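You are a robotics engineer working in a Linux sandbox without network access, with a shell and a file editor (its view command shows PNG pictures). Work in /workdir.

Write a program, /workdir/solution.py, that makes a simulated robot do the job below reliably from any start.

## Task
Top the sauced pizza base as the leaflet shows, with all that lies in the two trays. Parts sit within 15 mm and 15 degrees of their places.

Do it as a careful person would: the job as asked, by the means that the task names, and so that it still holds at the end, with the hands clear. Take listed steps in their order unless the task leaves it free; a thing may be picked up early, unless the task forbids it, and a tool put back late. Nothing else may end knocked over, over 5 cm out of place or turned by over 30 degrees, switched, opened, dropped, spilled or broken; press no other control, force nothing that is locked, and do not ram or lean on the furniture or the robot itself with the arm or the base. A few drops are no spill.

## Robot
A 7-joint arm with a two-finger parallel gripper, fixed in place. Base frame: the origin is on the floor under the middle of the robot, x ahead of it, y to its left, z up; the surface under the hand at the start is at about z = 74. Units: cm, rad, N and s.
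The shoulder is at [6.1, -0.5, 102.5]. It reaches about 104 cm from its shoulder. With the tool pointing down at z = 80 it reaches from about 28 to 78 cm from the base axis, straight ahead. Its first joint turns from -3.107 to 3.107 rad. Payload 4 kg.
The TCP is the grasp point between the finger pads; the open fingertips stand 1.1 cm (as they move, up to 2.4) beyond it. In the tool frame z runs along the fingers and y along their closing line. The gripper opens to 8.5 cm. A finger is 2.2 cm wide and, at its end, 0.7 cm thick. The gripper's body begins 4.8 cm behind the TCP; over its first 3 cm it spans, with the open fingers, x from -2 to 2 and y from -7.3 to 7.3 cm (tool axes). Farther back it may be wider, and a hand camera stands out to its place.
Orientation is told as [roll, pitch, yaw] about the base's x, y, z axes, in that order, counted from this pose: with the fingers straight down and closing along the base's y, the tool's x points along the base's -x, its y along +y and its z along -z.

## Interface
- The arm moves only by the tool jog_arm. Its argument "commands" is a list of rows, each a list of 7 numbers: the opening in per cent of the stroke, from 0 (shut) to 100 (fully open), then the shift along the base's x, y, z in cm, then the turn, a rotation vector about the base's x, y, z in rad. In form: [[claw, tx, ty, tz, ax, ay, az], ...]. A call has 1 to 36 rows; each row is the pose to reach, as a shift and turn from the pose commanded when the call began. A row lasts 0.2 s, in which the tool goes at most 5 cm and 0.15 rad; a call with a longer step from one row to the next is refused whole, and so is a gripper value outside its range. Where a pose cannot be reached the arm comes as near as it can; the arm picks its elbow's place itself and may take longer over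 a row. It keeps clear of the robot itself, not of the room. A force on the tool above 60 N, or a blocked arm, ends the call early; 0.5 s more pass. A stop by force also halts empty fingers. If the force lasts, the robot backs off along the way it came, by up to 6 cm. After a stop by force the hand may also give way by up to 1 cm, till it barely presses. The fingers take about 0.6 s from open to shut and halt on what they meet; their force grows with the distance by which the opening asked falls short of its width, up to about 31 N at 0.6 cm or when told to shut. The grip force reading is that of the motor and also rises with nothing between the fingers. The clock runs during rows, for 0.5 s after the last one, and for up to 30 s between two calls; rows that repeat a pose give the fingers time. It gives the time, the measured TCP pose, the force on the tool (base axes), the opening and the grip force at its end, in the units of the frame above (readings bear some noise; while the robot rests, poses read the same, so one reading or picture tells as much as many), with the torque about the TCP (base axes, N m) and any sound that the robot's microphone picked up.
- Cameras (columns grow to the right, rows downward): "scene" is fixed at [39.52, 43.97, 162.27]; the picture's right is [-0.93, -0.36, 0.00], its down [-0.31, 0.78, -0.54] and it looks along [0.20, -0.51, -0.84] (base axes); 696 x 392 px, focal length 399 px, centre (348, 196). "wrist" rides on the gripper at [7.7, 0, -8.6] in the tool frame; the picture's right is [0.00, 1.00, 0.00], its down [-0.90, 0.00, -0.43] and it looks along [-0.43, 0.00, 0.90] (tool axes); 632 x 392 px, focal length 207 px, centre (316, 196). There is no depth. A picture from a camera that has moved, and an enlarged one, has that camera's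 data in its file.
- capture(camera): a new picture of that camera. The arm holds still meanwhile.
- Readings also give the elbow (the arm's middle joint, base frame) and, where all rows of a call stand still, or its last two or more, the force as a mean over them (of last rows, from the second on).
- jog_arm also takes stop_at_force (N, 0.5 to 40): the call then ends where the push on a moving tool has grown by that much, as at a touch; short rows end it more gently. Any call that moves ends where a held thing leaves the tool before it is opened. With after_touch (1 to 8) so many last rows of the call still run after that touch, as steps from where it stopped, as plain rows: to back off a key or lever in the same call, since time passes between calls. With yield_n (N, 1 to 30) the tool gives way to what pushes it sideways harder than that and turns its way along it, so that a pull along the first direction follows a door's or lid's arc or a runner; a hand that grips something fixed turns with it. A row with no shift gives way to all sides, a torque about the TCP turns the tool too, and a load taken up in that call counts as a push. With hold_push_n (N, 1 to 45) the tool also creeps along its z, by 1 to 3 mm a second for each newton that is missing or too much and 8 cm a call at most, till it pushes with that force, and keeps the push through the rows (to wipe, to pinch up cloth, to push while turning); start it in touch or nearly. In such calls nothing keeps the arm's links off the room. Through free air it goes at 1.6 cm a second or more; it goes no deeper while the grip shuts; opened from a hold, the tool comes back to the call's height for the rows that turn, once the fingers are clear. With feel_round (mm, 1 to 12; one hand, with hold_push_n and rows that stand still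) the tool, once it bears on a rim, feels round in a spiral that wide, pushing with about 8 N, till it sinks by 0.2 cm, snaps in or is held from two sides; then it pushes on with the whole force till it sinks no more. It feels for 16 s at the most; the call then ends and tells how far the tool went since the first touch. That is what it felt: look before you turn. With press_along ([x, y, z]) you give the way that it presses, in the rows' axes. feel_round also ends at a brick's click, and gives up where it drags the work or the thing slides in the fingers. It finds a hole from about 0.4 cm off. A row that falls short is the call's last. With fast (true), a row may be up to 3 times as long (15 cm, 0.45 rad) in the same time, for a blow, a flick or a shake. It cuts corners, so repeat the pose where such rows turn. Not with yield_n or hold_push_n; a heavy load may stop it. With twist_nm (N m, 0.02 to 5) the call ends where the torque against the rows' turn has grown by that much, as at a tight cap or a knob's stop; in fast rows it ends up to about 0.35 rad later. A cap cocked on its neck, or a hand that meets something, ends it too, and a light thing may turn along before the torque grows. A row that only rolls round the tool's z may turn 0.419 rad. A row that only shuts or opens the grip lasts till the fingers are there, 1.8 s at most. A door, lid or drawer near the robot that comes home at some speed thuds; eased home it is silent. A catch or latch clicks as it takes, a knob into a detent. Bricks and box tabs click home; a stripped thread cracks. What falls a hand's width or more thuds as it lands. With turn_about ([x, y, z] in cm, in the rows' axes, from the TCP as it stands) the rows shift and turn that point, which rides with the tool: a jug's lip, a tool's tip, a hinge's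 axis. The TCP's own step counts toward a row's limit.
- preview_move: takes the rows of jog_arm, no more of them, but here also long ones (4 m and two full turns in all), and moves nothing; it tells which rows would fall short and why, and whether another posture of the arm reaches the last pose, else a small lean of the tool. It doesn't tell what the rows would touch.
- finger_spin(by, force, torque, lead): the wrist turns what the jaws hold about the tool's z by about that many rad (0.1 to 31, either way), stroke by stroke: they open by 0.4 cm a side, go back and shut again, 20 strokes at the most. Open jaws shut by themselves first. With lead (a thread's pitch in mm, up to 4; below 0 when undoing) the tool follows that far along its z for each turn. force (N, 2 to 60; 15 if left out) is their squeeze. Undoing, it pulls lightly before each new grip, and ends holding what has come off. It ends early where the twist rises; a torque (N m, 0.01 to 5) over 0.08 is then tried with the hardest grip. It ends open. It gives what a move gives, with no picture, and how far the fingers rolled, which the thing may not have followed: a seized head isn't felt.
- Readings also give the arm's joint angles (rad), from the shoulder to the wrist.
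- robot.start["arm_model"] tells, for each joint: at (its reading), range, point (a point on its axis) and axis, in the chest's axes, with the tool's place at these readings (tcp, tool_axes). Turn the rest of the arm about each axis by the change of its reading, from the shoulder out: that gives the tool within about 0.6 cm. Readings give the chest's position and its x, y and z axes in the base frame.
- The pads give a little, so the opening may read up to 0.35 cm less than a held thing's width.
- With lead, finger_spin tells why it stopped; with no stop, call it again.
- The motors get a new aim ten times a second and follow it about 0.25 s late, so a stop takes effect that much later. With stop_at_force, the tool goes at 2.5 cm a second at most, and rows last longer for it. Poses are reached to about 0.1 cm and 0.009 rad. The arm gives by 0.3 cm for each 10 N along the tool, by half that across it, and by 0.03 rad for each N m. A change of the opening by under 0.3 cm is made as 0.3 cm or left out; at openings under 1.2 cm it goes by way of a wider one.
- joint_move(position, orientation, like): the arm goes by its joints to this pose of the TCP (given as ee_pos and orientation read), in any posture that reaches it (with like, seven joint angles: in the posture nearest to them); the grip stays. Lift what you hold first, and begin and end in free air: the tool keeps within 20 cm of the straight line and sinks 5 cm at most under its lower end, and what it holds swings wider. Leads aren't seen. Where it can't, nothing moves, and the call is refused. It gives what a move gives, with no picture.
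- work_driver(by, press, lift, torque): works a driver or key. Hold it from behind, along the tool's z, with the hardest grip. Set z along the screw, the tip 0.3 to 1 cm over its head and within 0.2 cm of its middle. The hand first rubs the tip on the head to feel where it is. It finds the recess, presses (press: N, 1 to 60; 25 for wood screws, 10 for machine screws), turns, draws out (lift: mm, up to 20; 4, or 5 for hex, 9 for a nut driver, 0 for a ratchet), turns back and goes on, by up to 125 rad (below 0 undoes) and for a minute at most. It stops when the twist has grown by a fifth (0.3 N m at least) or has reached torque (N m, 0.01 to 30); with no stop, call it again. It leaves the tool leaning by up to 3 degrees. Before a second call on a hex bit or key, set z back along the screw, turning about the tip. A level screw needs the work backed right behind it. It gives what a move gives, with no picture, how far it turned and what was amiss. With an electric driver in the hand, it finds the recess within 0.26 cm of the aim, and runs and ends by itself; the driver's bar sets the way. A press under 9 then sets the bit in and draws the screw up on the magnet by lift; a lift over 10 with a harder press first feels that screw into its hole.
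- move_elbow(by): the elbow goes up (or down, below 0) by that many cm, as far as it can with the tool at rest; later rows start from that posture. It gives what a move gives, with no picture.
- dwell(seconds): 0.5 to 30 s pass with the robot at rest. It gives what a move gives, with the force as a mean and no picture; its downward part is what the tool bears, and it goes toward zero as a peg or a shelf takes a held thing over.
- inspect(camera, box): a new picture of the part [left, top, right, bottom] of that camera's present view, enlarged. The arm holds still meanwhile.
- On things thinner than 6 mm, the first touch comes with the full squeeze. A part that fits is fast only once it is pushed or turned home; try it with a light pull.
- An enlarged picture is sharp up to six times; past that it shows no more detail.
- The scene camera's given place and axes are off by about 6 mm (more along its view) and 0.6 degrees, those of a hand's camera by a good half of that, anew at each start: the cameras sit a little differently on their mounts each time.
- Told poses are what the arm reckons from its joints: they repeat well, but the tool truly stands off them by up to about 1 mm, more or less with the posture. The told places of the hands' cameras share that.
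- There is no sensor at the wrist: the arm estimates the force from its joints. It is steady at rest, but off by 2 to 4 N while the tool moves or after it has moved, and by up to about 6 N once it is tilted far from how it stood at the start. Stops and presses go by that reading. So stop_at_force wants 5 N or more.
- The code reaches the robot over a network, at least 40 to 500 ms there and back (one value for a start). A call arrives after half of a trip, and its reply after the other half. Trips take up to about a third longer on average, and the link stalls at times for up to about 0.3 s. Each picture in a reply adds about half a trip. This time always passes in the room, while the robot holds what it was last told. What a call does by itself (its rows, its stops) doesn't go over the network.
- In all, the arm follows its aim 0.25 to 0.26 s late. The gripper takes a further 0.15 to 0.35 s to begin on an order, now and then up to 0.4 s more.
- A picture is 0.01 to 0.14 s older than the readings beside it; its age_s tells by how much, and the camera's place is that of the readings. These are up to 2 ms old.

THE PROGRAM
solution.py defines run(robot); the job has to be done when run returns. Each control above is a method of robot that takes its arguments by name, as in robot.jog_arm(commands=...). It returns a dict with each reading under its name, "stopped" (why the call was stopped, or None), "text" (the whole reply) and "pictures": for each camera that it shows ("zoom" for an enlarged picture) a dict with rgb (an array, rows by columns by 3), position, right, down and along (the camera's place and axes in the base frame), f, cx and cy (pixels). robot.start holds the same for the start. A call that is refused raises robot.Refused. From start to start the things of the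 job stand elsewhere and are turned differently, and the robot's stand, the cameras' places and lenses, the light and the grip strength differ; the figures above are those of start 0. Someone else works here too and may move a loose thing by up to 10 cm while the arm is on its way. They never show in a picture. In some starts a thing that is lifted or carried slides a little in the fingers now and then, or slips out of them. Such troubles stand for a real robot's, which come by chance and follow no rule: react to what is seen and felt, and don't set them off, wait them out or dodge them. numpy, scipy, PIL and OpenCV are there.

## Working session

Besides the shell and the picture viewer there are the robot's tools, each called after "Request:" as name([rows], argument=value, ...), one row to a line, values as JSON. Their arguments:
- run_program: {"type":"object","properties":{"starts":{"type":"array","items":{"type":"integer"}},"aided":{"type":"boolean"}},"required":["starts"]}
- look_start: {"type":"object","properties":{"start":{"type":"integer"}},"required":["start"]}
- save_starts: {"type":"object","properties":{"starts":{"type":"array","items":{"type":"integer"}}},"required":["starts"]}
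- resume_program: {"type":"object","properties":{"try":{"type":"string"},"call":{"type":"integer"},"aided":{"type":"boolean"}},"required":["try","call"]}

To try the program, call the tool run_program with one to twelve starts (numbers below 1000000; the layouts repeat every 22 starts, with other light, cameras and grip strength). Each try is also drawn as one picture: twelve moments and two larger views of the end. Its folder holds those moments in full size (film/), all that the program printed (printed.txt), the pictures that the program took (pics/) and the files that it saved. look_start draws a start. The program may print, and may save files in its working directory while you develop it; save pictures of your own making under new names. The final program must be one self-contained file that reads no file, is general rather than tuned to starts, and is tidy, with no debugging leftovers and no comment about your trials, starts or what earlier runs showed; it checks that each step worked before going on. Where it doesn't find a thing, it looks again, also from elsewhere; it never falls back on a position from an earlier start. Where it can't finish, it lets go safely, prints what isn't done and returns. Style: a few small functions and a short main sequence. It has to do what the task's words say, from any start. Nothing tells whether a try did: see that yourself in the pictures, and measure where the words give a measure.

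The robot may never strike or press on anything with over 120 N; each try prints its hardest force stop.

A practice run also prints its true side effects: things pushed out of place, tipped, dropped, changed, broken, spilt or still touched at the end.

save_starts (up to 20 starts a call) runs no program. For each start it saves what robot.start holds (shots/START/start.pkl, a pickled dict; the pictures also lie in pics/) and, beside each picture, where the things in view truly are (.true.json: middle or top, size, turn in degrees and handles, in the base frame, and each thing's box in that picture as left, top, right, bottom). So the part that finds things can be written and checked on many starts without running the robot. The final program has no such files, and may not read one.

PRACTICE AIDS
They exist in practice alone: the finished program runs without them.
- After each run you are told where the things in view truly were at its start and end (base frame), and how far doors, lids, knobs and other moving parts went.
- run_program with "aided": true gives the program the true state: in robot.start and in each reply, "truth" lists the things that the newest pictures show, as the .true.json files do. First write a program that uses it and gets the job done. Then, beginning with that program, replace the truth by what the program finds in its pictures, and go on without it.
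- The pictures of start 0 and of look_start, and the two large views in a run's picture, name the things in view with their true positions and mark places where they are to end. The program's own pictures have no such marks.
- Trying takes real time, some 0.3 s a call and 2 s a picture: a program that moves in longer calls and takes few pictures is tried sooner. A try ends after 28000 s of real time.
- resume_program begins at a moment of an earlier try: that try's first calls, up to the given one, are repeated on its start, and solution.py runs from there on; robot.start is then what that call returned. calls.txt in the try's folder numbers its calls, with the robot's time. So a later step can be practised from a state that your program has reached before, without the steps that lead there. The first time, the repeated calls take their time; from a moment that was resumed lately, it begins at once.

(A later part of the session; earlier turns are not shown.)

View /workdir/dev/t.png

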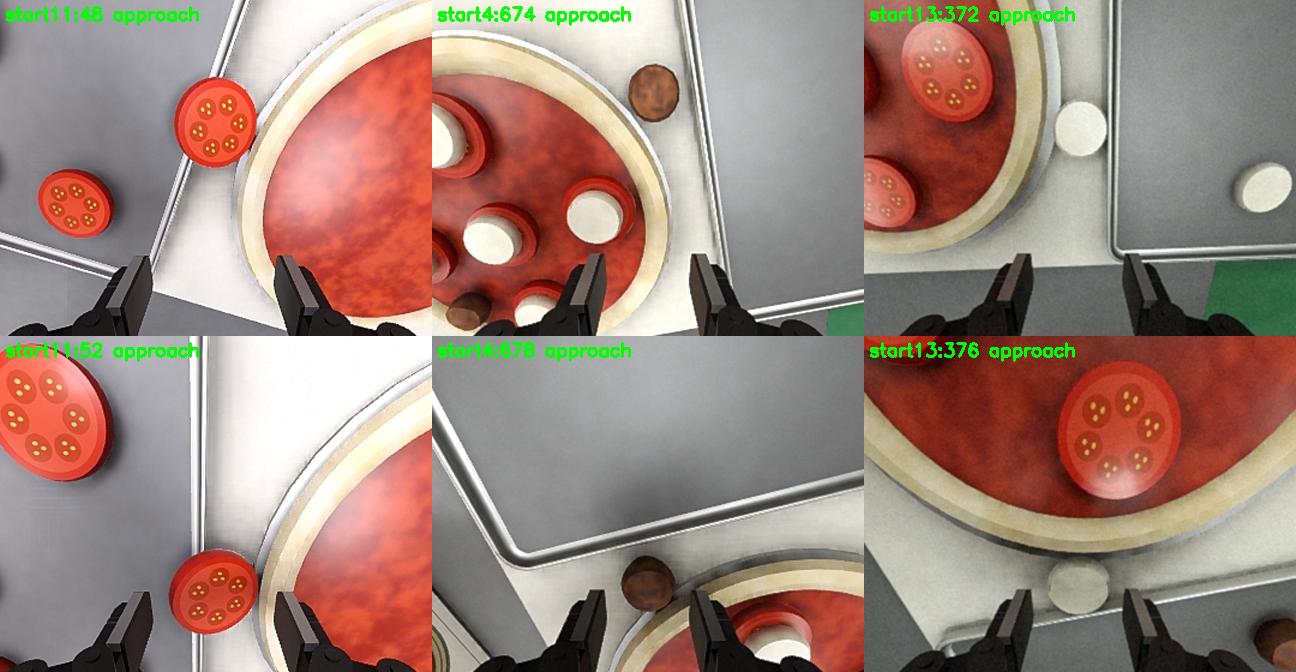

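```bash
cd /workdir; cat dev/main.py
```

```text
"""Top the sauced pizza base as the HOUSE PIZZA leaflet shows.

Parts are found by their round outlines in the hand camera's pictures. They are soft, so each
is taken with the widest opening at which the fingers just feel it.
Lengths are in cm, angles in rad and forces in N, in the robot's base frame.
"""
from collections import Counter, namedtuple

import cv2
import numpy as np
from scipy.optimize import least_squares
from scipy.spatial.transform import Rotation

# outline: height of the round edge that the camera sees; wall: height of a side that merges with
# the top in a picture; width: first opening tried for the grip; squeeze: grip force that carries
# the part; tip_gap: height of the fingertips over the part's foot.
Kind = namedtuple("Kind", "name radius height outline wall width squeeze tip_gap")
TOMATO = Kind("tomato slice", 2.5, 1.0, 1.0, 0.0, 4.95, 0.5, 0.25)
MOZZARELLA = Kind("mozzarella slice", 1.75, 1.2, 1.2, 0.0, 3.54, 0.5, 0.3)
SAUSAGE = Kind("sausage ball", 1.5, 2.6, 1.65, 0.0, 3.08, 0.5, 0.7)
OLIVE = Kind("olive half", 1.06, 1.2, 0.6, 1.2, 2.08, 0.45, 0.3)

# The leaflet's steps. A place lies at a distance and bearing from the base's middle and at a
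# level over the sauce; "jaws" is the bearing of the closing line that leaves the fingers room.
Place = namedtuple("Place", "kind distance bearing level jaws")
QUARTER = np.pi / 2
STACKS = [(d, i * QUARTER) for d, i in ((7.2, 3), (0.0, 0.5), (7.2, 2), (7.2, 0), (7.2, 1))]
STEPS = (
    [Place(TOMATO, d, b, 0.0, b + QUARTER) for d, b in STACKS],
    [Place(MOZZARELLA, d, -b, TOMATO.height, b + QUARTER) for d, b in STACKS],
    [Place(SAUSAGE, 8.0, i * QUARTER, 0.0, i * QUARTER) for i in (0.5, 1.5, 3.5, 2.5)],
    [Place(OLIVE, 0.0, 0.0, TOMATO.height + MOZZARELLA.height, QUARTER)],
)

SAUCE_RADIUS, BASE_RADIUS = 10.65, 12.1
SAUCE_OVER_TRAY = 0.7
BOARD_HALF = (16.0, 42.0)
STROKE = 8.5
PIXELS_PER_CM = 10
TOOL_DOWN = np.diag([-1.0, 1.0, -1.0])
ELBOW_UP = [0.0, 0.5, 0.0, 1.5, 0.0, 1.2, 0.0]
TOUCH = 6.0
SEATED, BELONGS = 0.75, 1.3
TRIES = 8


class Unfinished(Exception):
    """The job cannot be carried on."""


def unit(angle):
    return np.array([np.cos(angle), np.sin(angle)])


def gap(a, b):
    """Level distance between two points."""
    return float(np.hypot(a[0] - b[0], a[1] - b[1]))


def tip_length(opening, lean):
    """How far the lowest corner of the fingertips stands under the TCP."""
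    along = np.interp(opening, [2, 3, 4, 5, 6, 7, 8.5], [2.41, 2.35, 2.23, 2.07, 1.86, 1.6, 1.08])
    return along * np.cos(lean) + 1.1 * np.sin(lean)


# ---------------------------------------------------------------- the arm

class Arm:
    """Moves the tool, given by its position, its yaw and its lean about the closing line."""

    def __init__(self, robot):
        self.robot = robot
        self.opening = STROKE
        self.camera_error = np.zeros(6)
        model = robot.start["arm_model"]
        shoulder, elbow, wrist = np.array(model["point"])[[1, 3, 5]]
        self.shoulder = shoulder + robot.start["chest position"]
        self.reach = np.linalg.norm(elbow - shoulder) + np.linalg.norm(wrist - elbow) - 2.5
        self.hand_length = np.linalg.norm(wrist - model["tcp"])
        self.take_reading(robot.start)

    def take_reading(self, reading):
        """Count further moves from the pose that was measured."""
        self.reading, self.picture = reading, None
        self.position = np.array(reading["ee_pos"])
        self.angles = np.array(reading["orientation"])
        self.angles[2] %= 2 * np.pi

    @property
    def yaw(self):
        return self.angles[2]

    @property
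    def lean(self):
        return self.angles[1]

    def move(self, position, yaw=None, lean=None, speed=18.0, **options):
        """Go in a straight line, starting and ending gently; tell whether the tool got there."""
        position = np.array(position, float)
        angles = np.array([0.0, self.lean if lean is None else lean, self.yaw if yaw is None else yaw])
        shift, turn = position - self.position, angles - self.angles
        count = int(1.6 * max(np.linalg.norm(shift) / (0.2 * speed), np.linalg.norm(turn) / 0.145)) + 1
        if count > 36:
            _, half_lean, half_yaw = self.angles + turn / 2
            return (self.move(self.position + shift / 2, half_yaw, half_lean, speed, **options)
                    and self.move(position, angles[2], angles[1], speed, **options))
        back = Rotation.from_euler("xyz", self.angles).inv()
        rows = [[100 * self.opening / STROKE, *(shift * t),
                 *(Rotation.from_euler("xyz", self.angles + turn * t) * back).as_rotvec()]
                for t in (1 - np.cos(np.pi * np.arange(1, count + 1) / count)) / 2]
        self.take_reading(self.robot.jog_arm(commands=np.array(rows).tolist(), **options))
        arrived = not self.reading["stopped"] and np.linalg.norm(self.position - position) < 0.5
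        if arrived:
            self.position, self.angles = position, angles
        return arrived

    def move_z(self, z, **options):
        return self.move([*self.position[:2], z], **options)

    def set_opening(self, opening):
        self.opening, self.picture = opening, None
        self.reading = self.robot.jog_arm(commands=[[100 * opening / STROKE, 0, 0, 0, 0, 0, 0]])
        if self.reading["stopped"]:
            self.take_reading(self.reading)

    def feels(self, force):
        """Whether the grip force, which flickers, is at least this on average."""
        forces = [self.reading["grasp_force"]]
        if forces[0] < force / 3:
            return False
        forces += [self.robot.dwell(seconds=0.5)["grasp_force"] for _ in range(2)]
        return np.mean(forces) >= force

    def raise_elbow(self, position):
        """Go by the joints to a posture that leaves the wrist free to turn both ways."""
        try:
            self.take_reading(self.robot.joint_move(position=[float(v) for v in position],
                                                    orientation=[0.0, 0.0, np.pi], like=ELBOW_UP))
        except self.robot.Refused:
            self.move(position, np.pi, 0.0)

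    def outward_yaw(self, point):
        """The yaw at which the camera stands on the far side of the fingers."""
        return np.pi + np.arctan2(point[1] - self.shoulder[1], point[0] - self.shoulder[0])

    def lean_to_reach(self, point, yaw):
        """The least lean that brings a point within reach, or None."""
        for lean in np.arange(0, 0.55, 0.03):
            wrist = point + self.hand_length * np.append(np.sin(lean) * unit(yaw), np.cos(lean))
            if np.linalg.norm(wrist - self.shoulder) < self.reach:
                return lean
        return None

    def look(self):
        """The hand camera's picture from the present pose."""
        if self.picture is None:
            self.picture = self.robot.capture(camera="wrist")["pictures"]["wrist"]
        tool = Rotation.from_euler("xyz", self.reading["orientation"]).as_matrix() @ TOOL_DOWN
        return corrected({**self.picture, "tool": tool}, self.camera_error)


# ---------------------------------------------------------------- seeing

def corrected(picture, error):
    """The picture with its camera shifted and turned by an error given in the tool's axes."""
    turn = Rotation.from_rotvec(picture["tool"] @ error[3:])
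    axes = {name: turn.apply(picture[name]) for name in ("right", "down", "along")}
    return {**picture, **axes, "position": picture["position"] + picture["tool"] @ error[:3]}


def project(picture, points):
    rays = np.asarray(points) - picture["position"]
    scale = picture["f"] / np.maximum(rays @ picture["along"], 1e-3)
    return picture["cx"] + scale * (rays @ picture["right"]), picture["cy"] + scale * (rays @ picture["down"])


def on_level(picture, pixel, z):
    """Where the ray through a pixel meets the height z."""
    ray = (picture["along"] + picture["right"] * (pixel[0] - picture["cx"]) / picture["f"]
           + picture["down"] * (pixel[1] - picture["cy"]) / picture["f"])
    return picture["position"] + ray * (z - picture["position"][2]) / ray[2]


def top_view(picture, middle, half, z):
    """The level z seen from straight above: its colours, its points and which are in view."""
    steps = np.arange(-round(half * PIXELS_PER_CM), round(half * PIXELS_PER_CM) + 1) / PIXELS_PER_CM
    points = np.stack(np.meshgrid(middle[0] + steps, middle[1] + steps, [z], indexing="ij"), -1)[:, :, 0]
    u, v = (np.float32(c - 0.5) for c in project(picture, points))
    rgb = np.float32(picture["rgb"])
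    grey = rgb[(rgb.min(2) > 0.75 * rgb.max(2)) & (rgb.min(2) > 60) & (rgb.max(2) < 245)]
    if len(grey):
        rgb *= grey.mean() / grey.mean(0)
    rows, columns = rgb.shape[:2]
    seen = (u > 1) & (u < columns - 2) & (v > 1) & (v < 0.72 * rows)
    return cv2.remap(rgb, u, v, cv2.INTER_LINEAR, borderMode=cv2.BORDER_REPLICATE), points, seen


def edges(image, seen):
    """Edges as complex numbers: the angle is twice their normal's, the size nears 1 where sharp."""
    smooth = cv2.GaussianBlur(16 * np.sqrt(image), (0, 0), 1.0)
    slope = (cv2.Sobel(smooth, -1, 0, 1) + 1j * cv2.Sobel(smooth, -1, 1, 0)) / 8
    return seen * (slope ** 2).sum(2) / ((np.abs(slope) ** 2).sum(2) + 2.5 ** 2)


def find_circles(image, points, seen, radius, least_score, least_seen, smear=(0.0, 0.0)):
    """Scores and middles, best first, of the circles of a radius, drawn out both ways by `smear`."""
    length, way = np.hypot(*smear), np.exp(1j * np.arctan2(smear[1], smear[0]))
    size = int((radius + length) * PIXELS_PER_CM) + 4
    x, y = np.mgrid[-size:size + 1, -size:size + 1] / PIXELS_PER_CM
    spoke = x + 1j * y
    spoke -= way * np.clip((spoke / way).real, -length, length)
    ring = np.exp(-0.5 * ((np.abs(spoke) - radius) / 0.12) ** 2)
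    ring /= ring.sum()
    wanted, found = ring * np.exp(2j * np.angle(spoke)), edges(image, seen)

    def summed(field, kernel):
        return cv2.filter2D(np.float32(field), -1, np.float32(kernel), borderType=cv2.BORDER_CONSTANT)

    score = summed(found.real, wanted.real) + summed(found.imag, wanted.imag)
    score /= np.maximum(summed(seen, ring), least_seen)
    circles = []
    for i, j in np.argwhere((score == cv2.dilate(score, np.ones((17, 17)))) & (score > least_score)):
        near = np.s_[max(i - 5, 0):i + 6, max(j - 5, 0):j + 6]
        weight = np.maximum(score[near] - 0.85 * score[i, j], 0)
        circles.append((score[i, j], np.tensordot(weight, points[near], 2) / weight.sum()))
    return sorted(circles, key=lambda circle: -circle[0])


def ring_colour(image, points, middle, inner, outer):
    distance = np.hypot(points[..., 0] - middle[0], points[..., 1] - middle[1])
    return np.median(image[(distance >= inner) & (distance < outer)], axis=0) + 1


def looks_like(kind, inside, rim, around):
    """Whether the colours inside an outline, at its rim and around it fit the kind."""
    red, green, blue = rim if kind in (TOMATO, MOZZARELLA) else inside
    if kind is TOMATO:
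        return red > 1.04 * green and green - blue < 0.4 * (red - green)
    if kind is MOZZARELLA:
        return red < 1.2 * green and green > 0.97 * blue and green > 0.7 * around[1]
    if kind is SAUSAGE:
        return 1.25 * green < red < 2.0 * green and green - blue > 0.28 * (red - green)
    return red < 1.4 * green and rim[0] < around[0]


def find_parts(picture, kind, middle, half, foot_z, least_score=0.55):
    """Middles of the outlines of a kind's parts that stand at foot_z, the nearest first."""
    image, points, seen = top_view(picture, middle, half + 1.5 * kind.radius, foot_z + kind.outline)
    sight_line = points.mean((0, 1)) - picture["position"]
    smear = kind.wall / 2 * sight_line[:2] / sight_line[2]
    parts = []
    for _, at in find_circles(image, points, seen, kind.radius, least_score, 0.85, smear):
        colours = [ring_colour(image, points, at, a * kind.radius, b * kind.radius)
                   for a, b in ((0, 0.8), (0.8, 0.95), (1.1, 1.35))]
        if gap(at, middle) < half and looks_like(kind, *colours):
            parts.append(at)
    return sorted(parts, key=lambda at: gap(at, middle))


def find_sauce(picture, middle, half, z, least_seen=0.6):
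    """The score and middle of the sauced circle, or None."""
    image, points, seen = top_view(picture, middle, half + BASE_RADIUS, z)
    for score, at in find_circles(image, points, seen, SAUCE_RADIUS, 0.55, least_seen):
        inside, crust = (ring_colour(image[seen], points[seen], at, SAUCE_RADIUS + a, SAUCE_RADIUS + b)
                         for a, b in ((-0.9, -0.3), (0.3, 0.9)))
        if inside[0] / inside[1] > 1.3 * crust[0] / crust[1]:
            return score, at
    return None


def sight(picture, kind, at, half):
    """The picture with the part nearest to a guess, which may be off in height too; or None."""
    for rise in (0.0, 1.0, 2.0, -1.0):
        parts = find_parts(picture, kind, at, half, at[2] - kind.outline + rise)
        if parts:
            return picture, parts[0]
    return None


def triangulate(first, second):
    """The point where two sightings cross, or None if they miss each other."""
    def apart(z):
        one, other = (on_level(picture, project(picture, at), z) for picture, at in (first, second))
        return one - other, (one + other) / 2

    z = first[1][2]
    miss, rate = apart(z)[0], apart(z + 1)[0] - apart(z)[0]
    miss, point = apart(z - miss @ rate / (rate @ rate))
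    return point if np.linalg.norm(miss) < 0.4 else None


# ---------------------------------------------------------------- the work place

class Bench:
    """What is known of the base, the trays and the places that are filled."""

    def __init__(self, middle):
        self.base = self.board = middle[:2]
        self.tray_z = middle[2] - SAUCE_OVER_TRAY
        self.turn = 0.0
        self.filled = []
        self.failed_grips = []

    @property
    def sauce_z(self):
        return self.tray_z + SAUCE_OVER_TRAY

    def foot(self, place):
        return np.append(self.base + place.distance * unit(place.bearing + self.turn), self.sauce_z + place.level)

    def levels_at(self, point):
        """The heights at which a part may lie flat round a point, the likeliest first."""
        if gap(point, self.base) > BASE_RADIUS:
            return [self.tray_z]
        return [self.sauce_z + step[0].level for step in (STEPS[0], STEPS[1], STEPS[3])]

    def beside(self, ahead, left):
        return self.board + ahead * unit(self.turn) + left * unit(self.turn + QUARTER)

    def on_board(self, point):
        return all(abs((point[:2] - self.board) @ unit(self.turn + i * QUARTER)) < BOARD_HALF[i] for i in (0, 1))

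    def is_loose(self, kind, picture, at):
        """Whether a part that a picture shows is none of those that lie in their places."""
        feet = [self.foot(place) for place in self.filled if place.kind is kind]
        return all(gap(on_level(picture, project(picture, at), foot[2] + kind.outline), foot) > BELONGS
                   for foot in feet)

    def failed_yaws(self, point):
        """The yaws at which the part round a point could not be taken."""
        return [yaw for at, yaw in self.failed_grips if gap(at, point) < 1.5]

    def clear_z(self):
        """A height that clears the crust and every part that may be passed."""
        tops = [self.foot(place)[2] + place.kind.height for place in self.filled]
        return max([self.tray_z + SAUSAGE.height] + tops) + 0.9


def look_down(arm, bench, point, height=22.0, yaw=np.pi):
    """A picture of the things round a point, from a height over the trays."""
    target = np.append(point[:2] + 4 * unit(yaw), bench.tray_z + height)
    if arm.position[2] < bench.clear_z() + 4:
        arm.move_z(bench.clear_z() + 5)
    if np.linalg.norm(target - arm.position) > 1.5 or abs(yaw - arm.yaw) > 0.05:
        arm.move(target, yaw, 0.0)
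    if abs(arm.reading["joint angles"][2]) > 0.4 and yaw == np.pi and height > 20:
        arm.raise_elbow(arm.position)
    return arm.look()


def find_bench(arm):
    """Find the base from high over the table, and the way the board lies."""
    arm.move_z(max(arm.position[2], 110.0))
    for spot in ((54, 5), (52, 28), (52, -22), (40, 5), (60, 5)):
        arm.raise_elbow([*spot, 112.0])
        picture = arm.look()
        found = [find_sauce(picture, spot, 32, z) for z in np.arange(72.0, 82.0, 0.75)]
        if any(found):
            bench = Bench(max(filter(None, found), key=lambda circle: circle[0])[1])
            image, points, seen = top_view(picture, bench.base, 38, bench.tray_z)
            seen &= np.abs(points[..., 0] - bench.base[0]) < BOARD_HALF[0]
            bench.turn = np.angle((edges(image, seen) ** 2).sum()) / 4
            return bench
    raise Unfinished("the pizza base was not found")


def calibrate(arm, bench):
    """Fit the camera's seat on the hand and the trays' height to views of the slices."""
    tracks = []
    for left, yaw in ((-24, 2 * QUARTER), (-14, QUARTER), (14, 3 * QUARTER), (24, 2 * QUARTER), (0, 2 * QUARTER)):
        picture = look_down(arm, bench, bench.beside(0, left), 20.0 if left else 26.0, yaw)
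        for kind in (TOMATO, MOZZARELLA):
            for at in filter(bench.on_board, find_parts(picture, kind, bench.board, 42, bench.tray_z)):
                track = next((t for t in tracks if t[0] is kind and gap(t[1], at) < 2.5), None)
                if track is None:
                    track = (kind, at, [])
                    tracks.append(track)
                track[2].append((picture, project(picture, at)))

    def disagreement(values):
        error = np.insert(values[:5], 2, 0.0)
        misses = [0.03 * error / [0.4, 0.4, 0.4, 0.008, 0.008, 0.008]]
        for kind, _, sightings in tracks:
            points = np.array([on_level(corrected(picture, error), pixel, values[5] + kind.outline)
                               for picture, pixel in sightings])
            misses.append((points - points.mean(0)).ravel())
        return np.concatenate(misses)

    if sum(len(track[2]) > 1 for track in tracks) < 3:
        raise Unfinished("too few slices were found in the trays")
    fit = least_squares(disagreement, [0, 0, 0, 0, 0, bench.tray_z], loss="soft_l1", f_scale=0.1)
    arm.camera_error, bench.tray_z = np.insert(fit.x[:5], 2, 0.0), fit.x[5]


def feel_tray(arm, bench):
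    """Touch the tray on both sides of a slice, so that heights hold for the fingertips."""
    for _ in range(TRIES):
        part = find_loose(arm, bench, TOMATO)
        if part is None or approach(arm, bench, TOMATO, part) is None:
            continue
        tip = tip_length(arm.opening, arm.lean)
        arm.move_z(bench.tray_z + tip - 1.5, speed=0.8, stop_at_force=TOUCH)
        error = arm.position[2] - tip + 0.03 - bench.tray_z
        if arm.reading["stopped"] and abs(error) < 1.0:
            bench.tray_z += error
            arm.camera_error[2] -= error
            return
    raise Unfinished("the tray could not be felt")


def watch_base(bench, picture, least_seen=0.6):
    """Bring the base's position up to date; tell whether it was seen."""
    sauce = find_sauce(picture, bench.base, 12, bench.sauce_z, least_seen)
    if sauce and (least_seen > 0.5 or gap(sauce[1], bench.base) > 1.0):
        bench.base = sauce[1][:2]
    return sauce is not None


def is_seated(arm, bench, place, limit):
    """Whether a part lies in its place, looking from elsewhere if it isn't seen."""
    for height, yaw in ((20.0, np.pi), (14.0, 1.3 * np.pi), (17.0, 0.7 * np.pi)):
        picture = look_down(arm, bench, bench.base, height, yaw)
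        watch_base(bench, picture)
        foot = bench.foot(place)
        if find_parts(picture, place.kind, foot, limit, foot[2]):
            return True
    return False


def find_loose(arm, bench, kind):
    """The part of a kind that is nearest to the base's middle and in no place yet, or None."""
    views = [(0, 0, 20.0), (0, 24, 22.0), (0, -24, 22.0), (0, 0, 13.0), (-4, 26, 13.0),
             (-4, -26, 13.0), (4, 14, 15.0), (4, -14, 15.0), (-8, 0, 15.0), (4, 32, 15.0), (4, -32, 15.0)]
    for ahead, left, height in views:
        spot = bench.beside(ahead, left)
        picture = look_down(arm, bench, spot, height)
        parts = [at for level in [bench.tray_z] + bench.levels_at(bench.base)
                 for at in find_parts(picture, kind, spot, 45 if level == bench.tray_z else 25, level)
                 if level in bench.levels_at(at) and bench.on_board(at) and bench.is_loose(kind, picture, at)]
        if parts:
            return min(parts, key=lambda at: gap(at, bench.base) + at[2])
    return None


# ---------------------------------------------------------------- picking and placing

def grip_pose(arm, bench, kind, picture, at):
    """The yaw and lean, within reach, at which the fingers come down on the barest ground."""
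    image, points, seen = top_view(picture, at, 6, at[2] - kind.outline + 0.4)
    clutter = np.abs(edges(image, seen)) ** 2
    offset = points[..., :2] - at[:2]
    choices = []
    for swing in np.radians(np.arange(-90, 91, 10)):
        yaw = arm.outward_yaw(at) + swing
        lean = arm.lean_to_reach(at + [0, 0, 8], yaw)
        if lean is not None:
            across, along = np.abs(offset @ unit(yaw)), np.abs(offset @ unit(yaw + QUARTER))
            under = (across < 1.4) & (along > kind.radius + 0.5) & (along < arm.opening / 2 + 1.1)
            repeats = sum(abs(np.sin(yaw - other)) < 0.4 for other in bench.failed_yaws(at))
            choices.append((clutter[under].mean() + 0.04 * abs(swing) + 0.5 * lean + 0.2 * repeats, yaw, lean))
    return min(choices)[1:] if choices else None


def approach(arm, bench, kind, at):
    """Bring the open fingers just over a part; give the middle of its foot, or None."""
    arm.opening = 2 * kind.radius + 1.3
    hover_z = bench.clear_z() + 5
    yaw = arm.outward_yaw(at)
    spot = np.append(at[:2] + (6.5 + 1.5 * (len(bench.failed_yaws(at)) % 3)) * unit(yaw), hover_z)
    arm.move(spot, yaw, arm.lean_to_reach(spot, yaw) or 0.0)
    from_above = sight(arm.look(), kind, at, 3.0)
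    pose = from_above and grip_pose(arm, bench, kind, *from_above)
    if not pose or not arm.move([*from_above[1][:2], hover_z], *pose):
        return None
    aslant = sight(arm.look(), kind, from_above[1], 2.2)
    rough = aslant and triangulate(from_above, aslant)
    if rough is None or not -1.0 < rough[2] - kind.outline - bench.tray_z < 4.0:
        return None
    over = rough + [0, 0, kind.height - kind.outline + 0.8 + tip_length(arm.opening, arm.lean)]
    if not arm.move(over, speed=2.5, stop_at_force=TOUCH):
        return None
    close = sight(arm.look(), kind, rough, 1.0)
    at = close and triangulate(from_above, close)
    if at is None or np.linalg.norm(at - rough) > 0.8:
        return None
    foot = at - [0, 0, kind.outline]
    foot[2] = next((level for level in bench.levels_at(foot) if abs(level - foot[2]) < 0.3), foot[2])
    return foot


def grip(arm, kind, width):
    """Close the fingers to a slightly smaller opening each time, till they just hold the part.

    The jaws make no small changes, so they open between two tries.
    """
    for opening in width - np.arange(0, 0.55, 0.02):
        arm.set_opening(opening)
        if arm.feels(kind.squeeze):
            return True
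        arm.set_opening(opening + 0.5)
    return False


def holds(arm, kind, drop):
    """Whether the part is in the hand, its foot `drop` under the TCP: felt, or else seen.

    The fingers hide some of its outline, which only a tomato needs to tell it from the sauce.
    """
    least_score = 0.5 if kind is TOMATO else 0.25
    return arm.feels(0.3) or bool(find_parts(arm.look(), kind, arm.position, 1.0, arm.position[2] - drop, least_score))


def carry(arm, kind, drop, foot, yaw=None, speed=12.0):
    """Bring the held part's foot to a point; tell whether it is still in the hand there."""
    for _ in range(4):
        arrived = arm.move(np.add(foot, [0, 0, drop]), yaw, speed=speed)
        if not holds(arm, kind, drop):
            return False
        if arrived:
            return True
    return False


def pick(arm, bench, kind, at):
    """Grip a part and lift it; give how far its foot hangs under the TCP, or None."""
    foot = approach(arm, bench, kind, at)
    if foot is None:
        return None
    drop = kind.tip_gap + tip_length(kind.width, arm.lean)
    arm.move([*foot[:2], arm.position[2]])
    if not arm.move(foot + [0, 0, drop], speed=1.2, stop_at_force=TOUCH):
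        arm.move_z(arm.position[2] + 0.35)
        too_high = arm.position[2] - foot[2] - drop
        if too_high > 0.4:
            return None
        drop += too_high
    if not grip(arm, kind, kind.width - 0.02 * min(len(bench.failed_yaws(at)), 3)):
        return None
    return drop if carry(arm, kind, drop, [*foot[:2], max(bench.clear_z(), foot[2] + 1)], speed=5.0) else None


def put(arm, bench, place, drop):
    """Carry the held part over its place and lower it; tell whether it got there in the hand."""
    yaw = place.jaws + bench.turn + QUARTER
    yaw += np.pi * round((np.pi + 0.05 * (arm.yaw - np.pi) - yaw) / np.pi)
    for _ in range(3):
        foot = bench.foot(place)
        if not carry(arm, place.kind, drop, [*foot[:2], max(bench.clear_z(), arm.position[2] - drop)], yaw):
            return False
        watch_base(bench, arm.look(), least_seen=0.25)
        if gap(foot, bench.foot(place)) < 0.1:
            break
    for _ in range(2):
        arm.move_z(foot[2] + drop + 0.08, speed=2.0, stop_at_force=TOUCH)
        if "left the tool" not in str(arm.reading["stopped"]):
            break
    return True


def let_go(arm, bench, kind):
    """Open the fingers and draw them straight up."""
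    arm.set_opening(max(arm.opening, 2 * kind.radius + 1.0))
    if arm.position[2] < bench.clear_z() + 4:
        arm.move_z(bench.clear_z() + 5, speed=8.0)


def fill(arm, bench, place):
    """Put a part into a place; tell whether it was seen to lie there."""
    for _ in range(TRIES):
        at = find_loose(arm, bench, place.kind)
        if at is None:
            break
        drop = pick(arm, bench, place.kind, at)
        if drop is None:
            bench.failed_grips.append((at, arm.yaw))
        lowered = drop is not None and put(arm, bench, place, drop)
        let_go(arm, bench, place.kind)
        if lowered and is_seated(arm, bench, place, SEATED):
            bench.filled.append(place)
            return True
    return False


def mend(arm, bench):
    """Look over all that is placed, and put back what has left its place."""
    for place in list(bench.filled):
        if not is_seated(arm, bench, place, BELONGS):
            bench.filled.remove(place)
            fill(arm, bench, place)


def report(filled):
    missing = Counter(place.kind.name for step in STEPS for place in step if place not in filled)
    for name, count in missing.items():
        print(f"Not done: {count} x {name} not in place.")
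    if not missing:
        print("The pizza is topped.")


def run(robot):
    arm = Arm(robot)
    try:
        bench = find_bench(arm)
        calibrate(arm, bench)
        feel_tray(arm, bench)
    except Unfinished as reason:
        print(f"Not begun: {reason}.")
        report([])
        return
    for step in STEPS:
        if not all(fill(arm, bench, place) for place in step):
            break
        mend(arm, bench)
    report(bench.filled)
```

```bash
cd /workdir; cat dev/wrap.py; cat dev/build.sh; cat dev/tr.sh; cat dev/show3.py; ls
```

```text
# ======== development wrapper
import pickle as _pk, functools as _ft
_LOG=[]; _ST={'truth':None,'tag':'','t':0}
np.set_printoptions(precision=2,suppress=True,linewidth=200)
_out=[]
def _p(*a): _out.append(' '.join(str(x) for x in a))
class _R:
    def __init__(s,r): s._r=r; s.start=r.start; s.Refused=r.Refused; s.last=r.start; s.n=0
    def __getattr__(s,n):
        f=getattr(s._r,n)
        def g(**k):
            inj=n=='jog_arm' and _ST.pop('inject',0)
            if inj:
                rows=[list(x) for x in k['commands']]; d=np.linalg.norm(np.array(rows)[:,1:3],axis=1)
                j=max(int(np.searchsorted(d,inj*d[-1]))-1,0)
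                for x in rows[j:]: x[0]+=9
                _p('   INJECT#%d at %.2f'%(s.n+1,inj)); r=f(**{**k,'commands':rows}); s.n+=1
                r=f(commands=[[k['commands'][0][0],0,0,0,0,0,0]])
            else: r=f(**k)
            s.n+=1
            if 'ee_pos' in r: s.last=r; _ST['t']=r['time_s']
            if r.get('stopped'): _p('   stop#%d'%s.n,r['stopped'][:62],r['ee_pos'],'w',r['gripper_width'],r['grasp_force'],'F',r['force'])
            if 'out of reach' in r['text']: _p('   REACH#%d'%s.n,r['ee_pos'],r['joint angles'])
            if 'sound' in r['text'] or 'thud' in r['text']: _p('   SOUND',[l for l in r['text'].split('\n') if 'sound' in l or 'thud' in l])
            if n=='capture':
                T=r.get('truth'); _ST['truth']=T['things'] if isinstance(T,dict) else T
            if 'ee_pos' in r: _ST.setdefault('F',[]).append(r['grasp_force'])
            if 'ee_pos' in r and r['grasp_force']>3.5: _p('   HARD#%d'%s.n,r['gripper_width'],r['grasp_force'])
            if 'ee_pos' in r: _ST['g']=(r['gripper_width'],r['grasp_force'])
            _ST['n']=s.n
            return r
        return g
def _true(kind,at):
    T=[t for t in (_ST['truth'] or []) if kind.name in t['name']]
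    if not T or at is None: return ''
    t=min(T,key=lambda t:gap(t['centre'],at)); return 'true %s tilt %s'%(np.array(t['centre'][:2]+[t['foot_top_z'][0]])-at,t['tilt'])
_look=Arm.look
def _l(s):
    new=s.picture is None
    p=_look(s)
    if not new: return p
    import sys
    _LOG.append(dict(tag=sys._getframe(1).f_code.co_name+'/'+sys._getframe(2).f_code.co_name,pic={**p,'rgb':None},png=cv2.imencode('.png',p['rgb'])[1],truth=_ST['truth'],ee=s.position.copy(),ang=s.angles.copy(),w=s.opening,n=_ST['n']))
    return p
Arm.look=_l
def _hook(name,fmt):
    if name not in globals(): return
    f=globals()[name]
    def g(*a,**k):
        r=f(*a,**k); m=fmt(r,*a)
        if m: _p('%s#%d'%(name,_ST['n']),m)
        return r
    globals()[name]=g
_hook('find_bench',lambda r,arm:'%s z %.2f turn %.3f'%(r.base,r.tray_z,r.turn))
_hook('calibrate',lambda r,arm,b:'%s %s z %.2f'%(arm.camera_error[:3],arm.camera_error[3:]*57.3,b.tray_z))
_hook('feel_tray',lambda r,arm,b:'z %.2f'%b.tray_z)
_hook('approach',lambda r,arm,b,kind,at,*x:'%s %s -> %s yaw %.0f lean %.0f %s'%(kind.name[:3],at,r,arm.yaw*57.3,arm.lean*57.3,_true(kind,r if r is not None else at)))
_hook('grip',lambda r,arm,kind,w:'%s %s ask %.2f w %.2f F %s z %.2f'%(r,kind.name[:3],arm.opening,arm.reading['gripper_width'],_ST['F'][-3:],arm.reading['ee_pos'][2]))
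_hook('find_loose',lambda r,arm,b,kind,*x:'NONE '+kind.name if r is None else '')
_hook('holds',lambda r,arm,kind,drop,*x:('' if r else 'EMPTY ')+('' if arm.picture is None else 'looked %s %s %s'%(arm.reading['gripper_width'],_ST['F'][-3:],_true(kind,arm.position-[0,0,drop]))))
_hook('is_seated',lambda r,arm,b,place,lim:'' if r and lim>1 else '%s %s base %s %s t=%.0f'%(r,place.kind.name[:3],b.base,_true(place.kind,b.foot(place)),_ST['t']))
_DROP=0.0
_rng=None; _put=put
def put(arm,bench,place,drop):
    global _rng
    if _rng is None: _rng=np.random.default_rng(int(abs(arm.robot.start['ee_pos'][0])*100))
    again=_ST.get('place')==place; _ST['place']=place
    if _rng.random()<_DROP*(0.15 if again else 2 if place.kind is OLIVE else 1): _ST['inject']=_rng.uniform(.15,.97)
    return _put(arm,bench,place,drop)
_run=run
def run(robot):
    try: _run(_R(robot))
    finally:
        _pk.dump(_LOG,open('log.pkl','wb')); open('trace.txt','w').write('\n'.join(_out)+'\n')
# usage: sh dev/build.sh [drop probability]
cd /workdir; (cat dev/main.py; sed "s/^_DROP=.*/_DROP=${1:-0}/" dev/wrap.py) > solution.py
# usage: tr.sh run_folder [from_call] : condensed trace
sed -E 's/stopped in row [0-9]+: the held thing left the tool; the commanded/LEFT/; s/stopped in row [0-9]+: the force on the tool changed by as much as/FORCE/; s/ +/ /g' runs/$1/trace.txt | awk -v a=${2:-0} -v b=${3:-99999} '{ if (match($0,/#[0-9]+/)) n=substr($0,RSTART+1,RLENGTH-1)+0; if (n>=a && n<=b) print }' | cut -c1-150
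# usage: show3.py out.png run:call ... : first approach picture at/after that call, centre crop enlarged
import pickle,sys,cv2,numpy as np
ims=[]
for a in sys.argv[2:]:
    r,n=a.split(':'); L=pickle.load(open('runs/%s/log.pkl'%r,'rb'))
    e=next(e for e in L if e['n']>=int(n)); im=cv2.imdecode(e['png'],1)[...,::-1][10:290,136:496]
    im=cv2.resize(im,None,fx=1.2,fy=1.2,interpolation=cv2.INTER_CUBIC).copy(); cv2.putText(im,a[4:]+' '+e['tag'][:8],(5,20),0,0.6,(0,255,0),2); ims.append(im)
while len(ims)%3: ims.append(ims[0]*0)
cv2.imwrite(sys.argv[1],np.vstack([np.hstack(ims[i:i+3]) for i in range(0,len(ims),3)]))
dev
pics
runs
shots
solution.py
start0
```

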